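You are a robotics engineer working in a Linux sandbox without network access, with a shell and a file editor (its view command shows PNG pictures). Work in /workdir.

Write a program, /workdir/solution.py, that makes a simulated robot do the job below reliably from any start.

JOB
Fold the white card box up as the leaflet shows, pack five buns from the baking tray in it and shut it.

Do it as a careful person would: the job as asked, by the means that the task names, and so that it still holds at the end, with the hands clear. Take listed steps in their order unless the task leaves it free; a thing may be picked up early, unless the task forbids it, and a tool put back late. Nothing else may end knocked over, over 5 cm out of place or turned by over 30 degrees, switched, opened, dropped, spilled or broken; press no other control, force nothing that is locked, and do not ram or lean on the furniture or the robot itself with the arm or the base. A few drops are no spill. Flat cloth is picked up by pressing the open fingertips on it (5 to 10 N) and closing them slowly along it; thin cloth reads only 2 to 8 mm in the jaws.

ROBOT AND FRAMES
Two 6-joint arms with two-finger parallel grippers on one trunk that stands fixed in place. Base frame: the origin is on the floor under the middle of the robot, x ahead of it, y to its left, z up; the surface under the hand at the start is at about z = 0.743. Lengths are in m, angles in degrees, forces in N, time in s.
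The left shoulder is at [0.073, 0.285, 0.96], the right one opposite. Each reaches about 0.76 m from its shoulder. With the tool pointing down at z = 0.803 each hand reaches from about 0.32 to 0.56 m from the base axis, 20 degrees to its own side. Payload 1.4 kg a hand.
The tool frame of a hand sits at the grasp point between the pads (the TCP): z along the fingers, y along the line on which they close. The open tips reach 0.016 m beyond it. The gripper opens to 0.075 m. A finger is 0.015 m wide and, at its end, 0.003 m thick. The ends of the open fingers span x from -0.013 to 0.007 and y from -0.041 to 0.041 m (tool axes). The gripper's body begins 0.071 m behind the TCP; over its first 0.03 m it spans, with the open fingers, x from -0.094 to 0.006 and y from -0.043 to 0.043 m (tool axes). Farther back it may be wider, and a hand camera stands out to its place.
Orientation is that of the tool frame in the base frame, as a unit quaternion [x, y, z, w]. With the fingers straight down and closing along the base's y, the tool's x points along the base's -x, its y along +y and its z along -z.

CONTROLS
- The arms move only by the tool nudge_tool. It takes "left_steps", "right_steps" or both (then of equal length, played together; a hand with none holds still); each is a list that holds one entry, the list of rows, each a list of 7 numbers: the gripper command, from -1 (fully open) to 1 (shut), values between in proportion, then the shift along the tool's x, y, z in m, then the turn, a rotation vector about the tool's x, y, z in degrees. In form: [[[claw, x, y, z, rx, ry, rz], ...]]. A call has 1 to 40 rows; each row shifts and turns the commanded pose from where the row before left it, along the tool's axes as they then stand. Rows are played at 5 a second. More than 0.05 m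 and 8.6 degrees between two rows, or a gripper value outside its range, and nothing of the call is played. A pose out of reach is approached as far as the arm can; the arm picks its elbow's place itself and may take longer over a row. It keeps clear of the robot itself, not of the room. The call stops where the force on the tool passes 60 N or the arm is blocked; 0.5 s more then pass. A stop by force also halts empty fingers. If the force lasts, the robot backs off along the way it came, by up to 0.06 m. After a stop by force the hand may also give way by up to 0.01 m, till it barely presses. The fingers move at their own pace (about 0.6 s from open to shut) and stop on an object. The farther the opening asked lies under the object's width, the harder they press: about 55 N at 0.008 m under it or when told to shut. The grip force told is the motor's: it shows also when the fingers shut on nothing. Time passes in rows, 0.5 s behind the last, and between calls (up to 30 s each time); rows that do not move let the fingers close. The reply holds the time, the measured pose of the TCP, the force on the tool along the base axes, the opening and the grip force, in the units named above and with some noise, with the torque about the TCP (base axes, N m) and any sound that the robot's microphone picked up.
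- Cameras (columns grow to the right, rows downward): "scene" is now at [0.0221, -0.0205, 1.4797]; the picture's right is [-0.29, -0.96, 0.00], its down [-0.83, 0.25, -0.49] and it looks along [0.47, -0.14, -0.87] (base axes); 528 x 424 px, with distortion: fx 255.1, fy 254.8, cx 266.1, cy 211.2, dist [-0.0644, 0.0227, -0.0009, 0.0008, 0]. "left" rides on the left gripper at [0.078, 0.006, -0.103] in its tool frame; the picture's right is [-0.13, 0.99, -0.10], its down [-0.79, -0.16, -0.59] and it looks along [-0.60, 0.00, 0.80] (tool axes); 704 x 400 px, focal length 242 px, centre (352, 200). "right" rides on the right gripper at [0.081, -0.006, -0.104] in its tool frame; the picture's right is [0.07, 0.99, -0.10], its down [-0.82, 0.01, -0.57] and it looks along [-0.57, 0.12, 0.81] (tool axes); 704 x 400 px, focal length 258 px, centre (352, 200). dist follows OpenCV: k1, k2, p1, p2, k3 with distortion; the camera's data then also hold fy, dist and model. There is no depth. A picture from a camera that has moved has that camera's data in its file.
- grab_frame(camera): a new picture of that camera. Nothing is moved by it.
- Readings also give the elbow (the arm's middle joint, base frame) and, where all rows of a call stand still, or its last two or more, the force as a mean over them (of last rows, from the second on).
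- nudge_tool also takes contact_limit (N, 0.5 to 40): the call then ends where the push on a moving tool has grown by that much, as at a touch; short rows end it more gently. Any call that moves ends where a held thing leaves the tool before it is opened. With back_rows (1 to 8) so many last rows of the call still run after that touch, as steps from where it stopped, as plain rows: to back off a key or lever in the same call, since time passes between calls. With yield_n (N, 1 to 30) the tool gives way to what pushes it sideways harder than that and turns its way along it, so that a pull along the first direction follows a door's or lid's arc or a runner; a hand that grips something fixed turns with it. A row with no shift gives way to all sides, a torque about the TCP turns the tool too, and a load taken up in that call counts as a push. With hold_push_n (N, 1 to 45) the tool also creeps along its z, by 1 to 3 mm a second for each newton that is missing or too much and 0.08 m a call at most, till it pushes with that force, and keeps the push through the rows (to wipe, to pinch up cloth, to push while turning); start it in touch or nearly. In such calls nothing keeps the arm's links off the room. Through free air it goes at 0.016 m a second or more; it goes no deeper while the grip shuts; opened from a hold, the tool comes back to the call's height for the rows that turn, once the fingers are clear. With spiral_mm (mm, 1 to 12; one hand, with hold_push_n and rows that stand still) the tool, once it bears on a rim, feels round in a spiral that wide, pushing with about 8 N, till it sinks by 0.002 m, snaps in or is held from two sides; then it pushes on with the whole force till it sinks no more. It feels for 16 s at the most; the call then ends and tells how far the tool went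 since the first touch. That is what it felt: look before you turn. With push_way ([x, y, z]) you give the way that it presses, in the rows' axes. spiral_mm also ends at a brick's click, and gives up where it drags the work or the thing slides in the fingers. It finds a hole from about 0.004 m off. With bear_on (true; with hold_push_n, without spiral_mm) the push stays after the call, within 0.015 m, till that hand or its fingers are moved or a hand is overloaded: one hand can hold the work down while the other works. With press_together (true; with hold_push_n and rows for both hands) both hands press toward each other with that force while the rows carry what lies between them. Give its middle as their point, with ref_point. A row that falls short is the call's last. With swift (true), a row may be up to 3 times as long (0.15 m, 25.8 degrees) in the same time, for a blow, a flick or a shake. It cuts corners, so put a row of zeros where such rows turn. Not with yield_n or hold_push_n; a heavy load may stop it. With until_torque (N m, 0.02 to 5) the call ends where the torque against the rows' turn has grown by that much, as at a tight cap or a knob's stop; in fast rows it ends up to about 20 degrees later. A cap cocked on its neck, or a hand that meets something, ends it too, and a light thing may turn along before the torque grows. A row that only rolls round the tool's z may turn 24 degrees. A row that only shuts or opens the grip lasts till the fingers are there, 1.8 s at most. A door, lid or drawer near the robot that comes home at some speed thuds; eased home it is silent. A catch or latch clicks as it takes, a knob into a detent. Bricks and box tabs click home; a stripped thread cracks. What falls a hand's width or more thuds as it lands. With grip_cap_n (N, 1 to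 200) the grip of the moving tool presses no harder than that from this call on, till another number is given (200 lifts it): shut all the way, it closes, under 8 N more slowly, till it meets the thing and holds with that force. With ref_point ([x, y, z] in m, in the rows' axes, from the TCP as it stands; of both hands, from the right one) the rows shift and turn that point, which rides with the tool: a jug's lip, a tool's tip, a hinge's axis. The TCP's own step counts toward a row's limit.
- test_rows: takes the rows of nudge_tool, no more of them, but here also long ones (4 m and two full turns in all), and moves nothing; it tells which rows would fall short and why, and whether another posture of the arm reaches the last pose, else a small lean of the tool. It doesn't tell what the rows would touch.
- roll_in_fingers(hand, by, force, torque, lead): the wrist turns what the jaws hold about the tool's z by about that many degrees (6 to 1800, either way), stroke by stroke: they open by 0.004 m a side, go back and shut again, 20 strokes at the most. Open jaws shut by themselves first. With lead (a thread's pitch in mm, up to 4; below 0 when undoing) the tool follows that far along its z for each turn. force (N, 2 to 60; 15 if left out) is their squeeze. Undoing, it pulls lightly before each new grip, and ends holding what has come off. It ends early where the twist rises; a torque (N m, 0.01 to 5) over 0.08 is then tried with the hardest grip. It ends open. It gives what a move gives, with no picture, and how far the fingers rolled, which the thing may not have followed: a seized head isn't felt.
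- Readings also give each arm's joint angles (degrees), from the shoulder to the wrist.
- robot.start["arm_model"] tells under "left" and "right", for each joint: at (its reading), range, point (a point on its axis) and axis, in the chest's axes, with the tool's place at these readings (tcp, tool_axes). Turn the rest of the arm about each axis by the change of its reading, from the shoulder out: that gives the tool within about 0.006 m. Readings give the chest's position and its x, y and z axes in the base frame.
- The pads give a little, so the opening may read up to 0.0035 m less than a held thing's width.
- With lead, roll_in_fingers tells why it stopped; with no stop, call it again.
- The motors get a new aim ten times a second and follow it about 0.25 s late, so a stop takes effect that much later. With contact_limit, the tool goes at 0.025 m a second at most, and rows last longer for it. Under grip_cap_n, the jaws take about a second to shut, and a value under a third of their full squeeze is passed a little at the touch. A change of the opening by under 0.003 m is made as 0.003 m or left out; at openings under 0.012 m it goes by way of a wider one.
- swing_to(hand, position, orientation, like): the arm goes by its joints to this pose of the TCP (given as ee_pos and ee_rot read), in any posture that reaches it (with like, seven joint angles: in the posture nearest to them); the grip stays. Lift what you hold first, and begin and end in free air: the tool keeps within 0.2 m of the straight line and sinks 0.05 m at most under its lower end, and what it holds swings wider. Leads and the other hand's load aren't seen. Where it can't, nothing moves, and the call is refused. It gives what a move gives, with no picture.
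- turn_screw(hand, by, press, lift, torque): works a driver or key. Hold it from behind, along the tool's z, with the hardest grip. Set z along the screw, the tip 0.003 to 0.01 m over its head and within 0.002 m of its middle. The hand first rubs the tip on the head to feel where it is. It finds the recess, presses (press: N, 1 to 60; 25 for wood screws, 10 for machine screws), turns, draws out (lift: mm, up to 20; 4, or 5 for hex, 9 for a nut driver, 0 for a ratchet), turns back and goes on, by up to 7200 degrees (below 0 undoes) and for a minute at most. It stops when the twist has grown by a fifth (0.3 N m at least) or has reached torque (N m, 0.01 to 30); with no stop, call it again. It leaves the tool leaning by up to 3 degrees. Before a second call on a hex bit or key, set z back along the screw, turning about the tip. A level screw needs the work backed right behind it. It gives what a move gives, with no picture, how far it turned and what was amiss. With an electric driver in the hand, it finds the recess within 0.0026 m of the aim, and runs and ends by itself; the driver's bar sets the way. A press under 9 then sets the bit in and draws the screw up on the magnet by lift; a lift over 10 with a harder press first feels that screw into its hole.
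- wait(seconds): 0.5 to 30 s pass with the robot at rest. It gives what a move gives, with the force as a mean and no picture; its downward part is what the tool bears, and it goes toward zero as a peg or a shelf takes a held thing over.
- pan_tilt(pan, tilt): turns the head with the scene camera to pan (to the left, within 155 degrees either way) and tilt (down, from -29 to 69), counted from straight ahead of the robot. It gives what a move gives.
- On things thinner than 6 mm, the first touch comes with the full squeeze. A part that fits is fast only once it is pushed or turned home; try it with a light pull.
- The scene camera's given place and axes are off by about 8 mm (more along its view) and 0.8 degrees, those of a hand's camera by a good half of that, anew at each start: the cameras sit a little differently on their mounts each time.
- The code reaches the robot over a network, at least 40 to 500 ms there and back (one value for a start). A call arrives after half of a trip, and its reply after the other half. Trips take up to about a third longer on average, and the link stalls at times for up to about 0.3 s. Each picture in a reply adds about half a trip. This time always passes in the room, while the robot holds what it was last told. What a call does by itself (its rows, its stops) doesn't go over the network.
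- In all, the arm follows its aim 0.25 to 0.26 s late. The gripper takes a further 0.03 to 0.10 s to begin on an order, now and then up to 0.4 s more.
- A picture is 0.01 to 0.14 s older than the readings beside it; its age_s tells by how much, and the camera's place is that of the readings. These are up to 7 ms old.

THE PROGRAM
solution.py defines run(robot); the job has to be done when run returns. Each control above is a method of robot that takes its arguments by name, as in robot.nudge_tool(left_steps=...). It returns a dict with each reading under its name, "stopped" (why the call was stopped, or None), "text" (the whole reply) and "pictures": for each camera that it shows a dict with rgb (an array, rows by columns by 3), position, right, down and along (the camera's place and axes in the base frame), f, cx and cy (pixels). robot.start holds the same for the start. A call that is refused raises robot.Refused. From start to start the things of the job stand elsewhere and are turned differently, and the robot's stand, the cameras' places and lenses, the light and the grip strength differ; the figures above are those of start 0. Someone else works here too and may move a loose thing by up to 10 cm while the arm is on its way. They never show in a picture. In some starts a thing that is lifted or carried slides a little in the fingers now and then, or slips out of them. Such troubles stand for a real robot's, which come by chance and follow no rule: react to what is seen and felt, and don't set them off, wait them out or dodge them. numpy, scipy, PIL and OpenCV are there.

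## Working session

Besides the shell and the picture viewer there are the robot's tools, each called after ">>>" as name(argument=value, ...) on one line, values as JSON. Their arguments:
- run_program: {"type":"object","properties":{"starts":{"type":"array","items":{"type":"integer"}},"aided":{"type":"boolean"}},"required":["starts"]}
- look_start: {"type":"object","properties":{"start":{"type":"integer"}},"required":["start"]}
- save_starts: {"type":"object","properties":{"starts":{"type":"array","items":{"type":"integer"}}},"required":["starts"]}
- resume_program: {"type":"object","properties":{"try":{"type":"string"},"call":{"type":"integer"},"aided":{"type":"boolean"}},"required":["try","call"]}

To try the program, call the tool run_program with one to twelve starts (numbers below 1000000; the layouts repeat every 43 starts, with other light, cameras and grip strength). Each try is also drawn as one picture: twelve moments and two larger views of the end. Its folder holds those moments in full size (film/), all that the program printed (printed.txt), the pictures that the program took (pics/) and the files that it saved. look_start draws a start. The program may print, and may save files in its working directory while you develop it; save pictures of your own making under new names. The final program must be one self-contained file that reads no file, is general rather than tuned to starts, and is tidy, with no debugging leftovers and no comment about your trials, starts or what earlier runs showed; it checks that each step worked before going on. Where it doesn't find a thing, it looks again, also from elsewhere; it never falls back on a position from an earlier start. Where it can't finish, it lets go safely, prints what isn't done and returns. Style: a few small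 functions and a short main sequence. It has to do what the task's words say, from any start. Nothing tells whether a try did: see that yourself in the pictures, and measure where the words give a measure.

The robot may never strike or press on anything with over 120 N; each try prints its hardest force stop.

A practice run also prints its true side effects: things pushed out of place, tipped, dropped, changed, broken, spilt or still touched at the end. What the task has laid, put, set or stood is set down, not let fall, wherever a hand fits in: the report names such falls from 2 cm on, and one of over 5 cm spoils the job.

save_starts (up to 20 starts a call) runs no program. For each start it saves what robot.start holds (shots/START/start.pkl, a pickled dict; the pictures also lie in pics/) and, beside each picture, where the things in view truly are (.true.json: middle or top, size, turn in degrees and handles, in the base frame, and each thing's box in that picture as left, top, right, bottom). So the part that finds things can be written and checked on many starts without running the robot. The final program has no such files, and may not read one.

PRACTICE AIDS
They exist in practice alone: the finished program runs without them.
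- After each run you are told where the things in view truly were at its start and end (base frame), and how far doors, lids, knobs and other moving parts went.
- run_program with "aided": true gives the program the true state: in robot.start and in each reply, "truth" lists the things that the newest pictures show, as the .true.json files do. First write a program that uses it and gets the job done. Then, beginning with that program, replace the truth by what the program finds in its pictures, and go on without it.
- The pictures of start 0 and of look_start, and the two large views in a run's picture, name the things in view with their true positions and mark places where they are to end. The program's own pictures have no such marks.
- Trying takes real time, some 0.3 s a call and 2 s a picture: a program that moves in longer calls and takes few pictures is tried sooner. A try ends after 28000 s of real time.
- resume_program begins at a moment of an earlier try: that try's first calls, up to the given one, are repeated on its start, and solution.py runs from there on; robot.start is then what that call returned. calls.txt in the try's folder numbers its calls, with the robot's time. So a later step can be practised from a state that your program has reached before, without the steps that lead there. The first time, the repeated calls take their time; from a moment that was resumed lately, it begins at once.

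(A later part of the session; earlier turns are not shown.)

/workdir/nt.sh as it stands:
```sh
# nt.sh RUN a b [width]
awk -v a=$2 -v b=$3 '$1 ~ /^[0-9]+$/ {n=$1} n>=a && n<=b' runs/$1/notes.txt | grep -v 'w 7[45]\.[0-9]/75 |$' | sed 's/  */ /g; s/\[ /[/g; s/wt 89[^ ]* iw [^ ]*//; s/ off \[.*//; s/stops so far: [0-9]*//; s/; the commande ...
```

View /workdir/v/a.png

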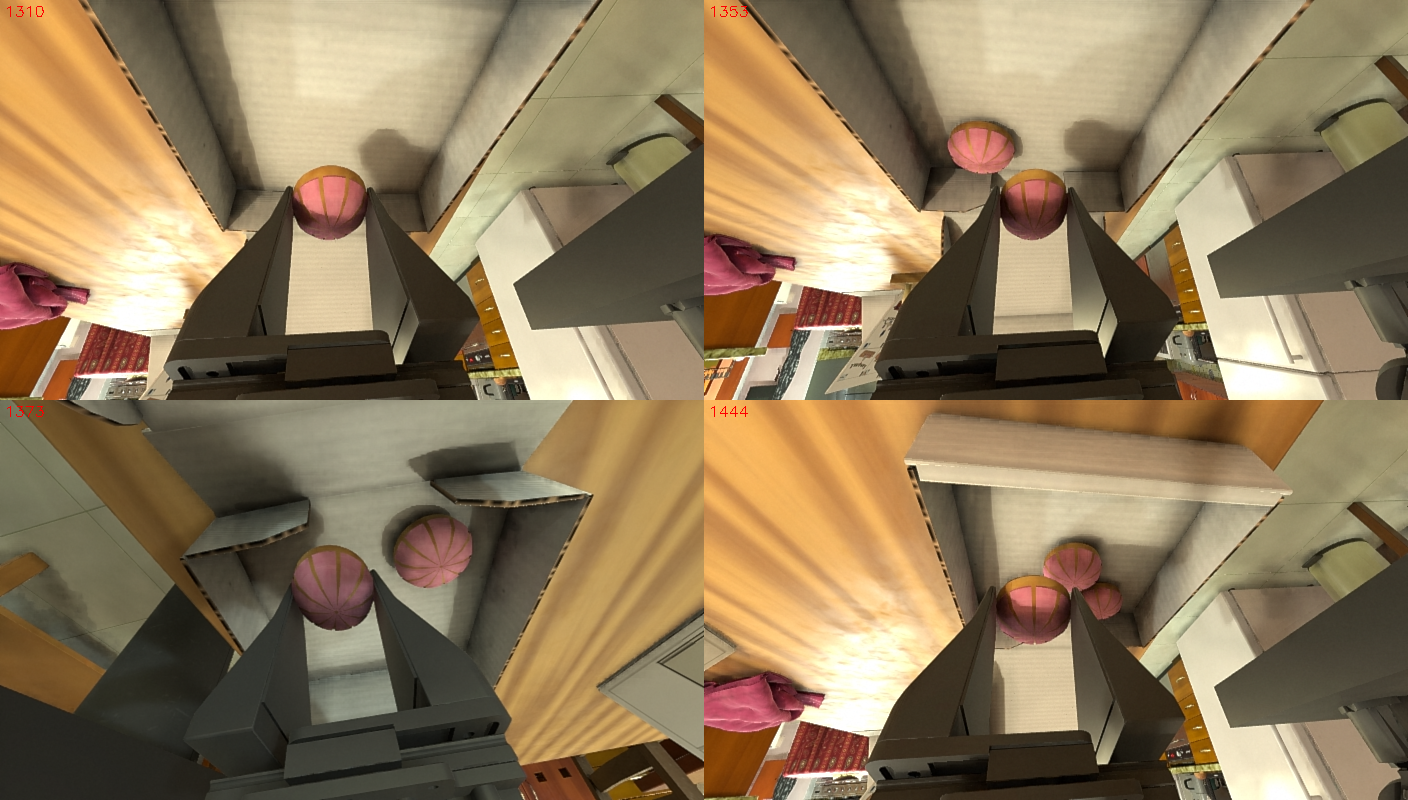

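```bash
cd /workdir && f(){ ./nt.sh $1 $2 $3 250 | grep -v -E '^[0-9]+ [0-9]+s [lr] .* w 7[45]' | grep -v approach; }; grep -n -B3 -A4 'w 0.[0-9]/0' runs/092_start20/notes.txt | grep -A4 -B3 free_side | sed 's/  */ /g' | cut -c1-250; echo; grep -n -B3 -A4 'w 0.[0-9]/0' runs/088_start28/notes.txt | grep -A4 -B3 free_side | sed 's/  */ /g' | cut -c1-250; echo; f 092_start27 1215 1300
```

```text
--
599-1115 1711s r [ 35 -210 70] err [-2 3 2 0 0 0] w 74.8/75 | stops so far: 1
600- buns [-3 -4] [ 108 -180] [ 38 -213] true [34 56 14] [-39 61 14] [ 1 13 14] [ 40 -209 15] [ 112 -176 15]
601- free_side -0.47
602:1118 1724s r [ 38 -215 1] err [-3 1 -1 0 0 0] w 0.0/0 | stops so far: 1
603-1120 1727s r [ 31 -223 30] err [-3 1 0 0 0 0] w 54.5/55 | stops so far: 1
604-1122 1733s r [ -60 -709 225] err [-1 1 0 0 0 0] w 74.5/75 | stops so far: 1
605- buns [32 53] [-1 11] [-41 58] [ 75 -278] [ 112 -179] true [34 56 14] [-39 61 14] [ 1 13 14] [ 76 -276 15] [ 112 -176 15]

--
459-862 1301s r [ 48 -223 69] err [-1 -1 1 0 0 0] w 74.9/75 |
460- buns [ 51 -222] [ 226 -296] [ 233 -194] true [31 66 14] [ 245 -191 15] [ 53 -212 15] [ 241 -286 15] [ 162 -235 15]
461- free_side -0.65
462:865 1314s r [ 64 -220 20] err [10 8 18 2 -3 0] w 0.0/0 | 465 125 745 -8 iw26
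463-867 1317s r [ 43 -231 31] err [-2 2 1 0 0 0] w 55.0/55 F[ 6 2 -2] g0 |
464-869 1322s r [-125 -645 216] err [3 0 0 0 0 0] w 74.9/75 |
465- buns [36 60] [ 157 -251] [ 63 -247] [ 242 -210] [ 234 -305] true [31 66 14] [ 238 -207 15] [ 59 -244 15] [ 232 -301 15] [ 155 -248 15]

 buns [129 -465] [127 -389] [166 -532] true [37 58 15] [-40 58 15] [171 -531 17] [133 -383 17] [133 -461 17]
 buns [131 -465] [127 -387] [170 -536] true [37 58 15] [-40 59 15] [171 -531 17] [132 -383 17] [133 -461 17]
 free_side 0.31
1223 1442s r [134 -465 2] err [2 -3 0 0 0 0] w 44.1/0 | 
1225 1450s r [1 2 75] err [1 -3 -2 0 0 0] w 44.1/0 | 
1228 1452s r [-1 5 74] err [-1 0 -3 0 0 0] w 44.1/0 | 
1231 1455s r [1 5 79] err [1 0 1 0 0 0] w 44.1/0 | 
1234 1457s r [0 4 76] err [0 -1 -1 0 0 0] w 44.1/0 | 
1236 1460s r [1 5 9] err [1 0 2 0 0 0] w 44.1/0 | 
1238 1462s r [0 -11 34] err [0 0 1 0 0 0] w 55.0/55 | 
 buns [2 2] [-41 115] [131 -325] [37 115] [168 -471] true [37 58 15] [-40 59 15] [3 -56 15] [132 -383 17] [171 -531 17]
 buns [4 0] [40 113] true [37 58 15] [-40 59 15] [3 -56 15] [132 -383 17] [171 -531 17]
 buns [7 -2] [40 113] true [37 58 15] [-40 59 15] [3 -56 15] [132 -383 17] [171 -531 17]
 free_side -0.6
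1249 1488s l [-4 -29 48] err [-8 -21 46 -5 1 0] w 0.0/0 F[-3 -1 17] g14 | wt80 
1251 1490s l [7 -7 50] err [5 -1 18 -2 0 0] w 55.2/55 F[1 0 6] g0 | bw30 
 buns [2 2] [-41 115] [37 115] [131 -325] [168 -471] true [37 57 15] [-40 58 15] [3 -56 15] [133 -383 17] [171 -531 17]
 buns [5 -2] [40 111] true [37 57 15] [-40 59 15] [3 -56 15] [132 -383 17] [171 -531 17]
 buns [5 -2] [40 111] true [37 57 15] [-40 59 15] [3 -56 15] [132 -383 17] [171 -531 17]
 free_side -0.62
1262 1514s l [9 -8 26] err [7 0 24 -1 -2 0] w 0.0/0 F[0 0 8] g0 | wt79 
1264 1517s l [4 0 30] err [4 7 -2 1 0 0] w 55.2/55 | 442 124 743 -5 
 buns [1 -4] [-39 111] [38 107] [131 -325] [168 -471] true [37 58 15] [-39 60 15] [4 -55 15] [140 -373 17] [181 -520 17]
 buns [5 -8] [42 105] true [37 58 15] [-39 60 15] [4 -55 15] [140 -373 17] [182 -520 17]
 buns [5 -8] [42 105] true [37 58 15] [-39 60 15] [4 -55 15] [140 -373 17] [182 -520 17]
 free_side -0.59
1275 1540s l [5 -21 25] err [3 -7 23 -1 -1 0] w 0.0/0 F[-2 1 7] g40 | 
1277 1542s l [2 -9 31] err [2 4 -1 1 -1 0] w 55.2/55 F[6 -2 0] g0 | 442 119 743 -7 RB86 
 buns [18 31] [-36 107] [131 -325] [40 101] [168 -471] true [36 60 15] [-40 61 15] [19 -14 15] [151 -364 17] [198 -509 17]
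 buns [20 27] true [36 60 15] [-40 61 15] [19 -14 15] [151 -364 17] [197 -509 17]
 free_side -0.48
1285 1564s l [20 27 2] err [4 0 0 0 0 0] w 44.7/0 | 
1287 1567s l [41 57 44] err [4 2 3 0 0 0] w 44.7/0 | 
1290 1569s l [41 57 44] err [4 2 3 0 0 0] w 44.7/0 | 
1292 1572s l [40 56 3] err [3 1 0 0 0 0] w 44.7/0 | 
1294 1574s l [41 57 33] err [4 0 0 0 0 0] w 54.6/55 | 
 buns [40 61] [-36 107] [131 -325] [168 -471] [42 109] true [36 66 15] [-40 61 15] [38 18 15] [151 -364 17] [198 -509 17]
 buns [133 -325] [173 -472] true [36 66 15] [-41 60 15] [38 18 15] [153 -363 17] [200 -508 17]
```

```bash
cd /workdir && ./nt.sh 092_start27 1225 1236 200; for d in runs/092*; do echo -n "${d#runs/}: "; awk '/^## 8/{s=1} /^## 9/{s=0} s&&/ [lr] \[/{a=$3} s&&/approach/{printf "%s%s ",a,$2}' $d/notes.txt; echo; done; cat ov.py; python3 ov.py 092_start27 1149 1226 1229 1241
```

```text
1225 1450s r [1 2 75] err [1 -3 -2 0 0 0] w 44.1/0 | 
1228 1452s r [-1 5 74] err [-1 0 -3 0 0 0] w 44.1/0 | 
1231 1455s r [1 5 79] err [1 0 1 0 0 0] w 44.1/0 | 
 approach 0.51 pose err [-0.7 -56.7 0.9 -0.8]  fl 46/40
1234 1457s r [0 4 76] err [0 -1 -1 0 0 0] w 44.1/0 | 
1236 1460s r [1 5 9] err [1 0 2 0 0 0] w 44.1/0 | 
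092_start0: r0.80 r0.63 l0.69 r0.58 l0.73 r0.70 r0.48 r0.51 r0.60 
092_start10: r0.55 l0.72 r0.44 l0.79 r0.40 r0.52 r0.54 
092_start12: r0.46 l0.73 r0.42 l0.75 r0.38 r0.32 r0.64 
092_start14: 
092_start2: r0.51 l0.85 r0.52 l0.83 r0.42 r0.41 r0.56 
092_start20: r0.47 l0.70 r0.37 l0.83 r0.44 r0.60 r0.56 
092_start27: r0.59 l0.73 r0.56 l0.83 r0.51 l0.45 r0.48 l0.76 l0.62 l0.59 r0.51 
092_start28: 
092_start35: r0.22 l0.68 r0.45 l0.80 r0.39 r0.40 r0.61 
092_start37: 
092_start8: r0.54 l0.75 r0.56 l0.74 r0.57 r0.48 r0.45 
092_start9: 
exec(open('off.py').read())
ims=[]
for a in sys.argv[1:]:
    if '_' in a: F={f[0]['n']:f for f in frames(a)};continue
    st,cam,arm,p=F[int(a)];box=restore(st,arm)
    v=View(p,arm)
    if not arm and box.pose[2,3]==0: box=find_blank(v)[0]
    ims.append(overlay(v,box,1) if arm else overlay(v,box,2)[250:650,150:854])
tile(ims)Traceback (most recent call last):
  File "/workdir/ov.py", line 6, in <module>
    v=View(p,arm)
  File "<string>", line 366, in __init__
AttributeError: 'Arm' object has no attribute 'other'. Did you mean: 'over'?
```

View /workdir/v/a.png

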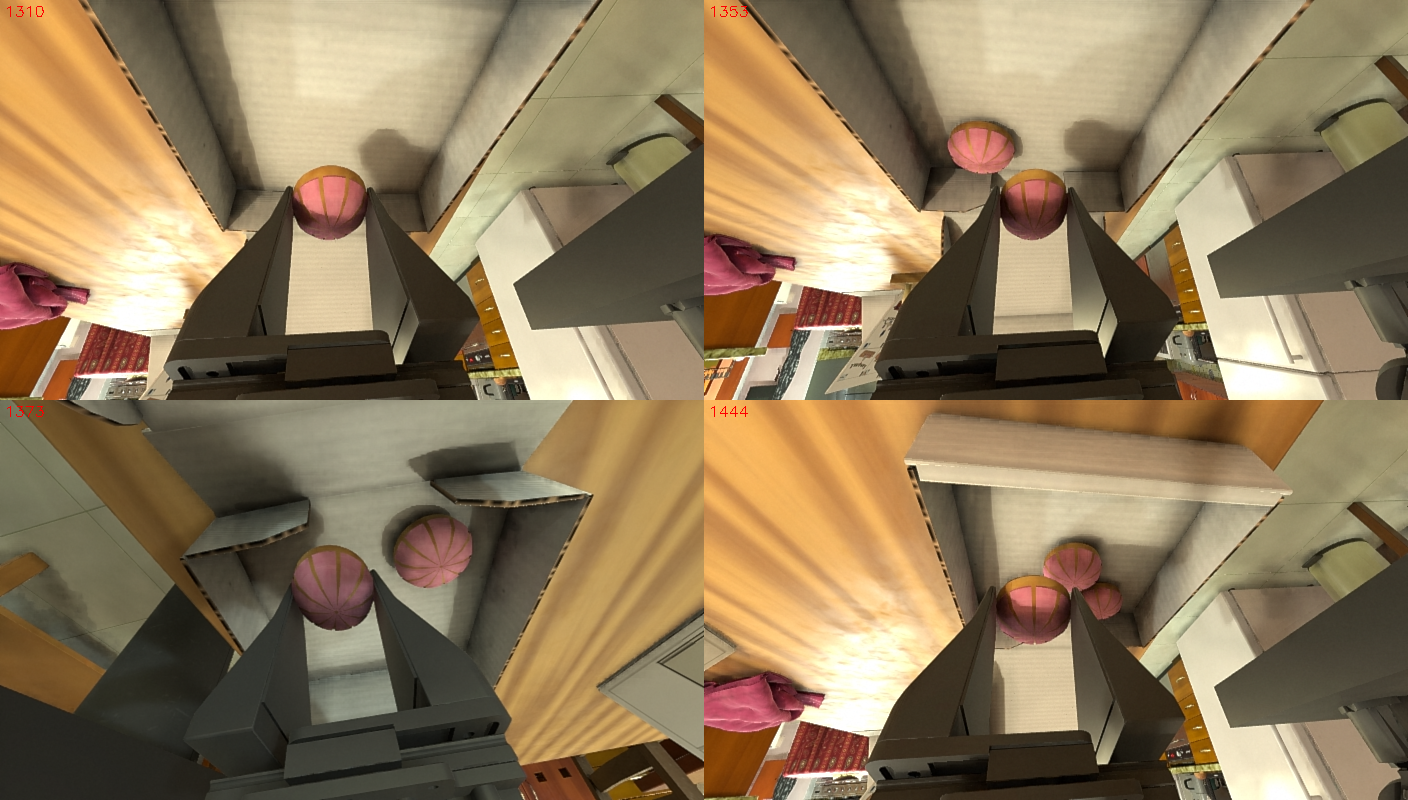

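```bash
cd /workdir && ls && cat core.py
```

```text
bites.py
blanks.pkl
brief.sh
bunframes.pkl
buns.py
cal2.pkl
charts.py
core.py
crop.py
dev.py
dry.py
e1.py
e2.py
ed.py
edges.pkl
fold.py
forces.py
gr.py
hits.pkl
j.py
job.py
latch.py
lay.py
lib0.py
lk.py
lk2.py
maps.py
marks.py
mk.py
mont.py
nt.sh
off.py
old
ov.py
pic.py
pics
runs
see.py
shots
show.py
solution.py
start0
stats.py
strokes.py
strokes_small.pkl
t15.py
t16.py
t17.py
t18.py
t19.py
t20.py
t21.py
t22.py
t23.py
t24.py
t25.py
t26.py
t27.py
t28.py
t29.py
t30.py
t31.py
t32.py
t33.py
t34.py
t35.py
t36.py
t37.py
t38.py
t39.py
t40.py
t41.py
t42.py
t43.py
t44.py
t45.py
t46.py
top.py
v
vis0.py
vis1.py
x1.py
x2.py
x3.py
x4.py
x5.py
x6.py
import itertools
import math
import re
from contextlib import suppress

import cv2
import numpy as np
from numpy.linalg import inv, norm
from scipy.ndimage import binary_opening, distance_transform_edt, label
from scipy.optimize import least_squares
from scipy.spatial.transform import Rotation

# ---------------------------------------------------------------- frames (4 x 4, mm, degrees)

X, Y, Z = 0, 1, 2


def sin(angle):
    return math.sin(math.radians(angle))


def cos(angle):
    return math.cos(math.radians(angle))


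def shift(x=0.0, y=0.0, z=0.0):
    frame = np.eye(4)
    frame[:3, 3] = x, y, z
    return frame


def turn(axis, angle):
    frame = np.eye(4)
    i, j = (axis + 1) % 3, (axis + 2) % 3
    c, s = cos(angle), sin(angle)
    frame[i, i], frame[i, j], frame[j, i], frame[j, j] = c, -s, s, c
    return frame


def twist(frame):
    """A frame as six numbers: its shift and its rotation vector."""
    return np.r_[frame[:3, 3], Rotation.from_matrix(frame[:3, :3]).as_rotvec(degrees=True)]


def untwist(six):
    frame = shift(*six[:3])
    frame[:3, :3] = Rotation.from_rotvec(six[3:6], degrees=True).as_matrix()
    return frame


def raised_to(level, frame):
    return shift(z=max(0, level - frame[Z, 3])) @ frame


def carry(frame, points):
    return np.asarray(points, float) @ frame[:3, :3].T + frame[:3, 3]


# ---------------------------------------------------------------- the box

def mirrored(half):
    return half + [(-x, y) for x, y in half[::-1]]


def flipped(outline):
    return [(-x, y) for x, y in outline[::-1]]


FRONT_EAR = [(47.3, 0), (47.3, 38.5), (36.5, 59.2), (2.5, 59.2), (2.5, 0)]
BACK_EAR = [(47.3, 0), (47.3, 36.5), (36.5, 56.2), (2.5, 56.2), (2.5, 0)]
WING = [(175.3, 0), (159.3, 40.7), (51, 40.7), (23.3, 26.5), (9, 13), (5.4, 0)]
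SIDE = mirrored([(93.2, 0), (93.2, 49.5)])

# Panel: parent, place of its crease on the parent (x, y, heading), outline.
# A panel's x runs along its crease, its y away from the crease, its z out of its inner face.
PANELS = {
    "base": (None, (0, 0, 0), mirrored([(91.5, -96.5), (91.5, 96.5)])),
    "left side": ("base", (-91.5, 0, 90), SIDE),
    "right side": ("base", (91.5, 0, -90), SIDE),
    "left front ear": ("left side", (-93.2, 0, 90), FRONT_EAR),
    "right front ear": ("right side", (93.2, 0, -90), flipped(FRONT_EAR)),
    "left back ear": ("left side", (93.2, 0, -90), flipped(BACK_EAR)),
    "right back ear": ("right side", (-93.2, 0, 90), BACK_EAR),
    "front wall": ("base", (0, -96.5, 180), mirrored([(93, 0), (93, 49)])),
    "wall top": ("front wall", (0, 49, 0), mirrored([(88, 0), (88, 6.7)])),
    "inner wall": ("wall top", (0, 6.7, 0), mirrored([(88, 0), (86, 45.7), (69, 45.7), (67, 48.7), (35, 48.7), (33, 45.7)])),
    "back wall": ("base", (0, 96.5, 0), mirrored([(91, 0), (91, 49.8)])),
    "lid": ("back wall", (0, 49.8, 0), mirrored([(87, 0), (87, 182.3)])),
    "left lid wing": ("lid", (-87, 0, 90), WING),
    "right lid wing": ("lid", (87, 0, -90), flipped(WING)),
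    "lid flap": ("lid", (0, 182.3, 0), mirrored([(81, 0), (70, 40.4)])),
}


class Box:
    """Where the box is (the middle of its base) and how far each crease is folded."""

    def __init__(self, pose):
        self.pose = pose
        self.angles = dict.fromkeys(PANELS, 0.0)
        self.loose = {}  # the creases worked since they were last seen, with the angles that they had then

    def expect(self, name, angle):
        self.angles[name] = max(angle, self.loose.setdefault(name, self.angles[name]))

    def crease(self, name):
        parent, (x, y, heading), _ = PANELS[name]
        return (self.panel(parent) if parent else self.pose) @ shift(x, y) @ turn(Z, heading)

    def panel(self, name):
        return self.crease(name) @ turn(X, self.angles[name])

    def corners(self, name):
        return carry(self.panel(name), np.pad(PANELS[name][2], ((0, 0), (0, 1))))

    def level(self, height):
        return self.pose[Z, 3] + height

    def is_at(self, pose, within):
        off = twist(inv(self.pose) @ pose)
        return norm(off[:2]) < within and abs(off[5]) < within / 3


def carried_by(name):
    return [name] + [other for child in PANELS if PANELS[child][0] == name for other in carried_by(child)]


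def depth(name):
    return max(y for _, y in PANELS[name][2])


# ---------------------------------------------------------------- the arms

OPEN = 75
TOOL = shift(z=16) @ turn(Y, 180)  # the TCP in a hand's frame, which lies between the tips, z up the fingers
STIFFNESS = np.radians([80e3, 80e3, 80e3, 10e3, 10e3, 10e3]) * np.pi / 180
FRICTION = np.array([0.13, 0.25, 0.25, 0.2, 0.2, 0.2])  # degrees by which each joint trails its aim
UPPER_ARM, FOREARM, ELBOW_CRANK = 264.0, 252.3, 13.8
HAND = [(0, 45, 0), (0, -45, 0), (0, 62, 95), (0, -62, 95), (-100, 0, 120), (95, 0, 95)]


class Failed(Exception):
    pass


class Arm:
    def __init__(self, robot, side):
        model = robot.start["arm_model"][side]
        self.robot, self.side, self.reply = robot, side, robot.start
        self.foot = shift(*1000 * np.add(model["point"][0], robot.start["chest position"])[:2], 1000 * robot.start["chest position"][2])
        self.limits = np.delete(model["range"], 2, axis=0)
        self.offsets = self.usual = self.lag = np.zeros(6)
        self.bracket = self.drift = np.eye(4)
        self.body = 170  # how far ahead the robot's body is taken to reach
        self.sent, self.width, self.clicked = self.reading(), self.opening(), False
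        self.forget()

    def forget(self):
        self.queue, self.aim, self.load = [], self.pose(), np.zeros((3, 4))

    def fail(self, why):
        self.forget()
        raise Failed(f"the {self.side} arm {why}")

    def opening(self):
        return 1000 * self.reply[self.side + "_gripper_width"]

    def reading(self):
        tcp = shift(*np.multiply(1000, self.reply[self.side + "_ee_pos"]))
        tcp[:3, :3] = Rotation.from_quat(self.reply[self.side + "_ee_rot"]).as_matrix()
        return self.drift @ tcp @ inv(TOOL)

    def pose(self):
        return self.forward(self.joints(self.reading()) + self.offsets)

    def correct(self, play):
        self.offsets = self.usual + play
        self.aim, self.sent = self.pose(), self.forward(self.joints(self.reading()) + self.lag)

    def rebase(self, move):
        self.foot, self.drift, self.sent, self.aim = move @ self.foot, move @ self.drift, move @ self.sent, move @ self.aim

    def forward(self, q):
        elbow = self.foot @ turn(Z, -q[0]) @ shift(20) @ turn(Y, q[1]) @ shift(z=UPPER_ARM)
        wrist = elbow @ turn(Y, q[2] - ELBOW_CRANK) @ shift(z=FOREARM) @ turn(Y, q[3] + ELBOW_CRANK - 180)
        return wrist @ shift(z=-74) @ turn(X, q[4] - 90) @ turn(Z, q[5]) @ shift(-44, 0, -182.7)

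    def joints(self, pose):
        wrist = inv(self.foot) @ pose @ shift(44, 0, 182.7)
        swing = -math.degrees(math.atan2(wrist[Y, 3], wrist[X, 3]))
        wrist = turn(Z, swing) @ wrist
        pitch = math.atan2(wrist[X, Z], wrist[Z, Z])
        out, up = wrist[X, 3] + 74 * math.sin(pitch) - 20, wrist[Z, 3] + 74 * math.cos(pitch)
        bend = math.acos(np.clip((out ** 2 + up ** 2 - UPPER_ARM ** 2 - FOREARM ** 2) / (2 * UPPER_ARM * FOREARM), -1, 1))
        rise = math.atan2(out, up) - math.atan2(FOREARM * math.sin(bend), UPPER_ARM + FOREARM * math.cos(bend))
        q = np.degrees([rise, bend, pitch - rise - bend, -math.asin(wrist[Y, Z]), math.atan2(wrist[Y, X], wrist[Y, Y])])
        return np.r_[swing, q + [0, ELBOW_CRANK, 180 - ELBOW_CRANK, 90, 0]]

    def levers(self, q):
        """How a degree of each joint changes the hand's frame."""
        return np.array([self.forward(q + nudge) - self.forward(q - nudge) for nudge in np.eye(6) / 2])[:, :3]

    def needed_push(self, most):
        """The force that would bring the hand to its aim against what now holds it back."""
        levers = self.levers(self.joints(self.aim))[..., 3]
        push = self.load[:, 3] + np.linalg.solve(levers.T / STIFFNESS @ levers + np.eye(3), (self.aim - self.pose())[:3, 3])
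        return push / max(1, norm(push) / most)

    def ease(self, poses):
        """Degrees by which the joints stay clear of their ends, and of a stretched elbow, over these poses."""
        q = np.array([self.joints(pose) - self.offsets for pose in poses])
        return min((q - self.limits[:, 0]).min(), (self.limits[:, 1] - q).min(), (q[:, 2].min() - 35) / 2)

    def handiest(self, poses, ways, plenty=8):
        """The first of these turns of the hand in which it takes all the poses with ease."""
        return max(ways, key=lambda way: min(plenty, self.ease([pose @ way for pose in poses]), *(4 + self.room(pose @ way) / 4 for pose in poses)))

    def room(self, pose):
        """How far the hand keeps from the robot's body, in mm."""
        parts = carry(inv(self.drift) @ pose, HAND)
        return np.maximum(parts[:, X] - self.body, parts[:, Z] - 890).min()

    def command(self, q, load):
        """Where to aim the soft joints so that they overcome their friction and exert a load.
        Where that aim would lie in the robot's body, the push is slanted a little outward, and then lessened."""
        levers = self.levers(q)
        for give in np.linspace(0, 2, 21):
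            beyond = min(1, 2 - give) * np.tensordot(levers, load - np.outer([min(1, give) / 5, 0, 0], load[Z])) / STIFFNESS
            pose = self.forward(q - self.offsets + self.lag + beyond / max(1, abs(beyond).max() / 24, norm(beyond @ levers[..., 3]) / 170))
            if self.room(pose) > 0:
                break
        return pose

    def to(self, pose=None, width=None, push=(0, 0, 0), at=(0, 0, 0), step=30, rows=1):
        """Queue a straight move, at whose end the hand exerts the force `push` at its point `at`."""
        start, before = self.aim, self.load
        self.aim, self.load = start if pose is None else pose, np.outer(push, [*at, 1])
        self.width = self.width if width is None else width
        way = twist(inv(start) @ self.aim)
        rows = math.ceil(max(rows, norm(way[:3]) / step, norm(way[3:]) / 8, norm(push - before[:, 3]) / 7))
        q = self.joints(start)
        for part in np.arange(1, rows + 1) / rows:
            goal = start @ untwist(way * part)
            if self.ease([goal]) < -3:
                self.fail("can't reach its work")
            self.lag, q = np.clip(self.lag + self.joints(goal) - q, -FRICTION, FRICTION), self.joints(goal)
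            self.queue.append((self.command(q, before + part * (self.load - before)), self.width))
        return self

    def over(self, pose, level):
        """A pose raised to the height `level`, and leaned about the tips as far as the arm needs it."""
        heading, raised = turn(Z, -self.joints(pose)[0]), raised_to(level, pose)
        axis = pose[:3, :3].T @ heading[:3, Y]
        return raised @ self.handiest([raised], [untwist([0, 0, 0, *-lean * axis]) for lean in range(0, 45, 4)], 3)

    def travel(self, pose, level, width=OPEN):
        """Queue a move to a pose by way of the height `level`."""
        if self.aim[Z, 3] < level:
            self.to(self.over(self.aim, level))
        here, there = self.joints(self.aim), self.joints(self.over(pose, level))
        for q in np.linspace(here, there, 2 + int(max(norm(there - here) / 8, norm((pose - self.aim)[:2, 3]) / 45)))[1:]:
            self.to(raised_to(level, self.forward(q)), width, step=48)
        return self.to(pose)

    def go(self, grip=200):
        """Play what is queued, squeezing with at most `grip` N."""
        while self.queue:
            rows, sent = [], self.sent
            while len(rows) < min(40, len(self.queue)):
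                pose, width = self.queue[len(rows)]
                way = twist(inv(sent @ TOOL) @ pose @ TOOL)
                parts = math.ceil(max(1, norm(way[:3]) / 49, norm(way[3:]) / 8.5))
                sent = sent @ TOOL @ untwist(way / parts) @ inv(TOOL)
                if parts > 1:
                    self.queue.insert(len(rows), (sent, width))
                rows.append(np.r_[np.clip(1 - 2 * width / OPEN, -1, 1), way[:3] / parts / 1000, way[3:] / parts].tolist())
            verdict = self.robot.test_rows(**{self.side + "_steps": [rows]})["text"]
            if self.side + " hand would fall short" in verdict:
                self.body += 12 * ("robot's body" in verdict and self.body < 200)
                self.fail("has no room for its work")
            self.reply, self.sent = self.robot.nudge_tool(**{self.side + "_steps": [rows]}, grip_cap_n=grip), sent
            self.clicked |= "click" in verdict + self.reply["text"]
            if self.reply["stopped"]:
                self.other.reply = self.reply
                self.sent, self.other.sent = self.reading(), self.other.reading()
                if "left the tool" not in self.reply["stopped"]:
                    self.fail("was stopped on its way")
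                rows = rows[:int(re.search(r"row (\d+)", self.reply["stopped"])[1])]
            del self.queue[:len(rows)]
```

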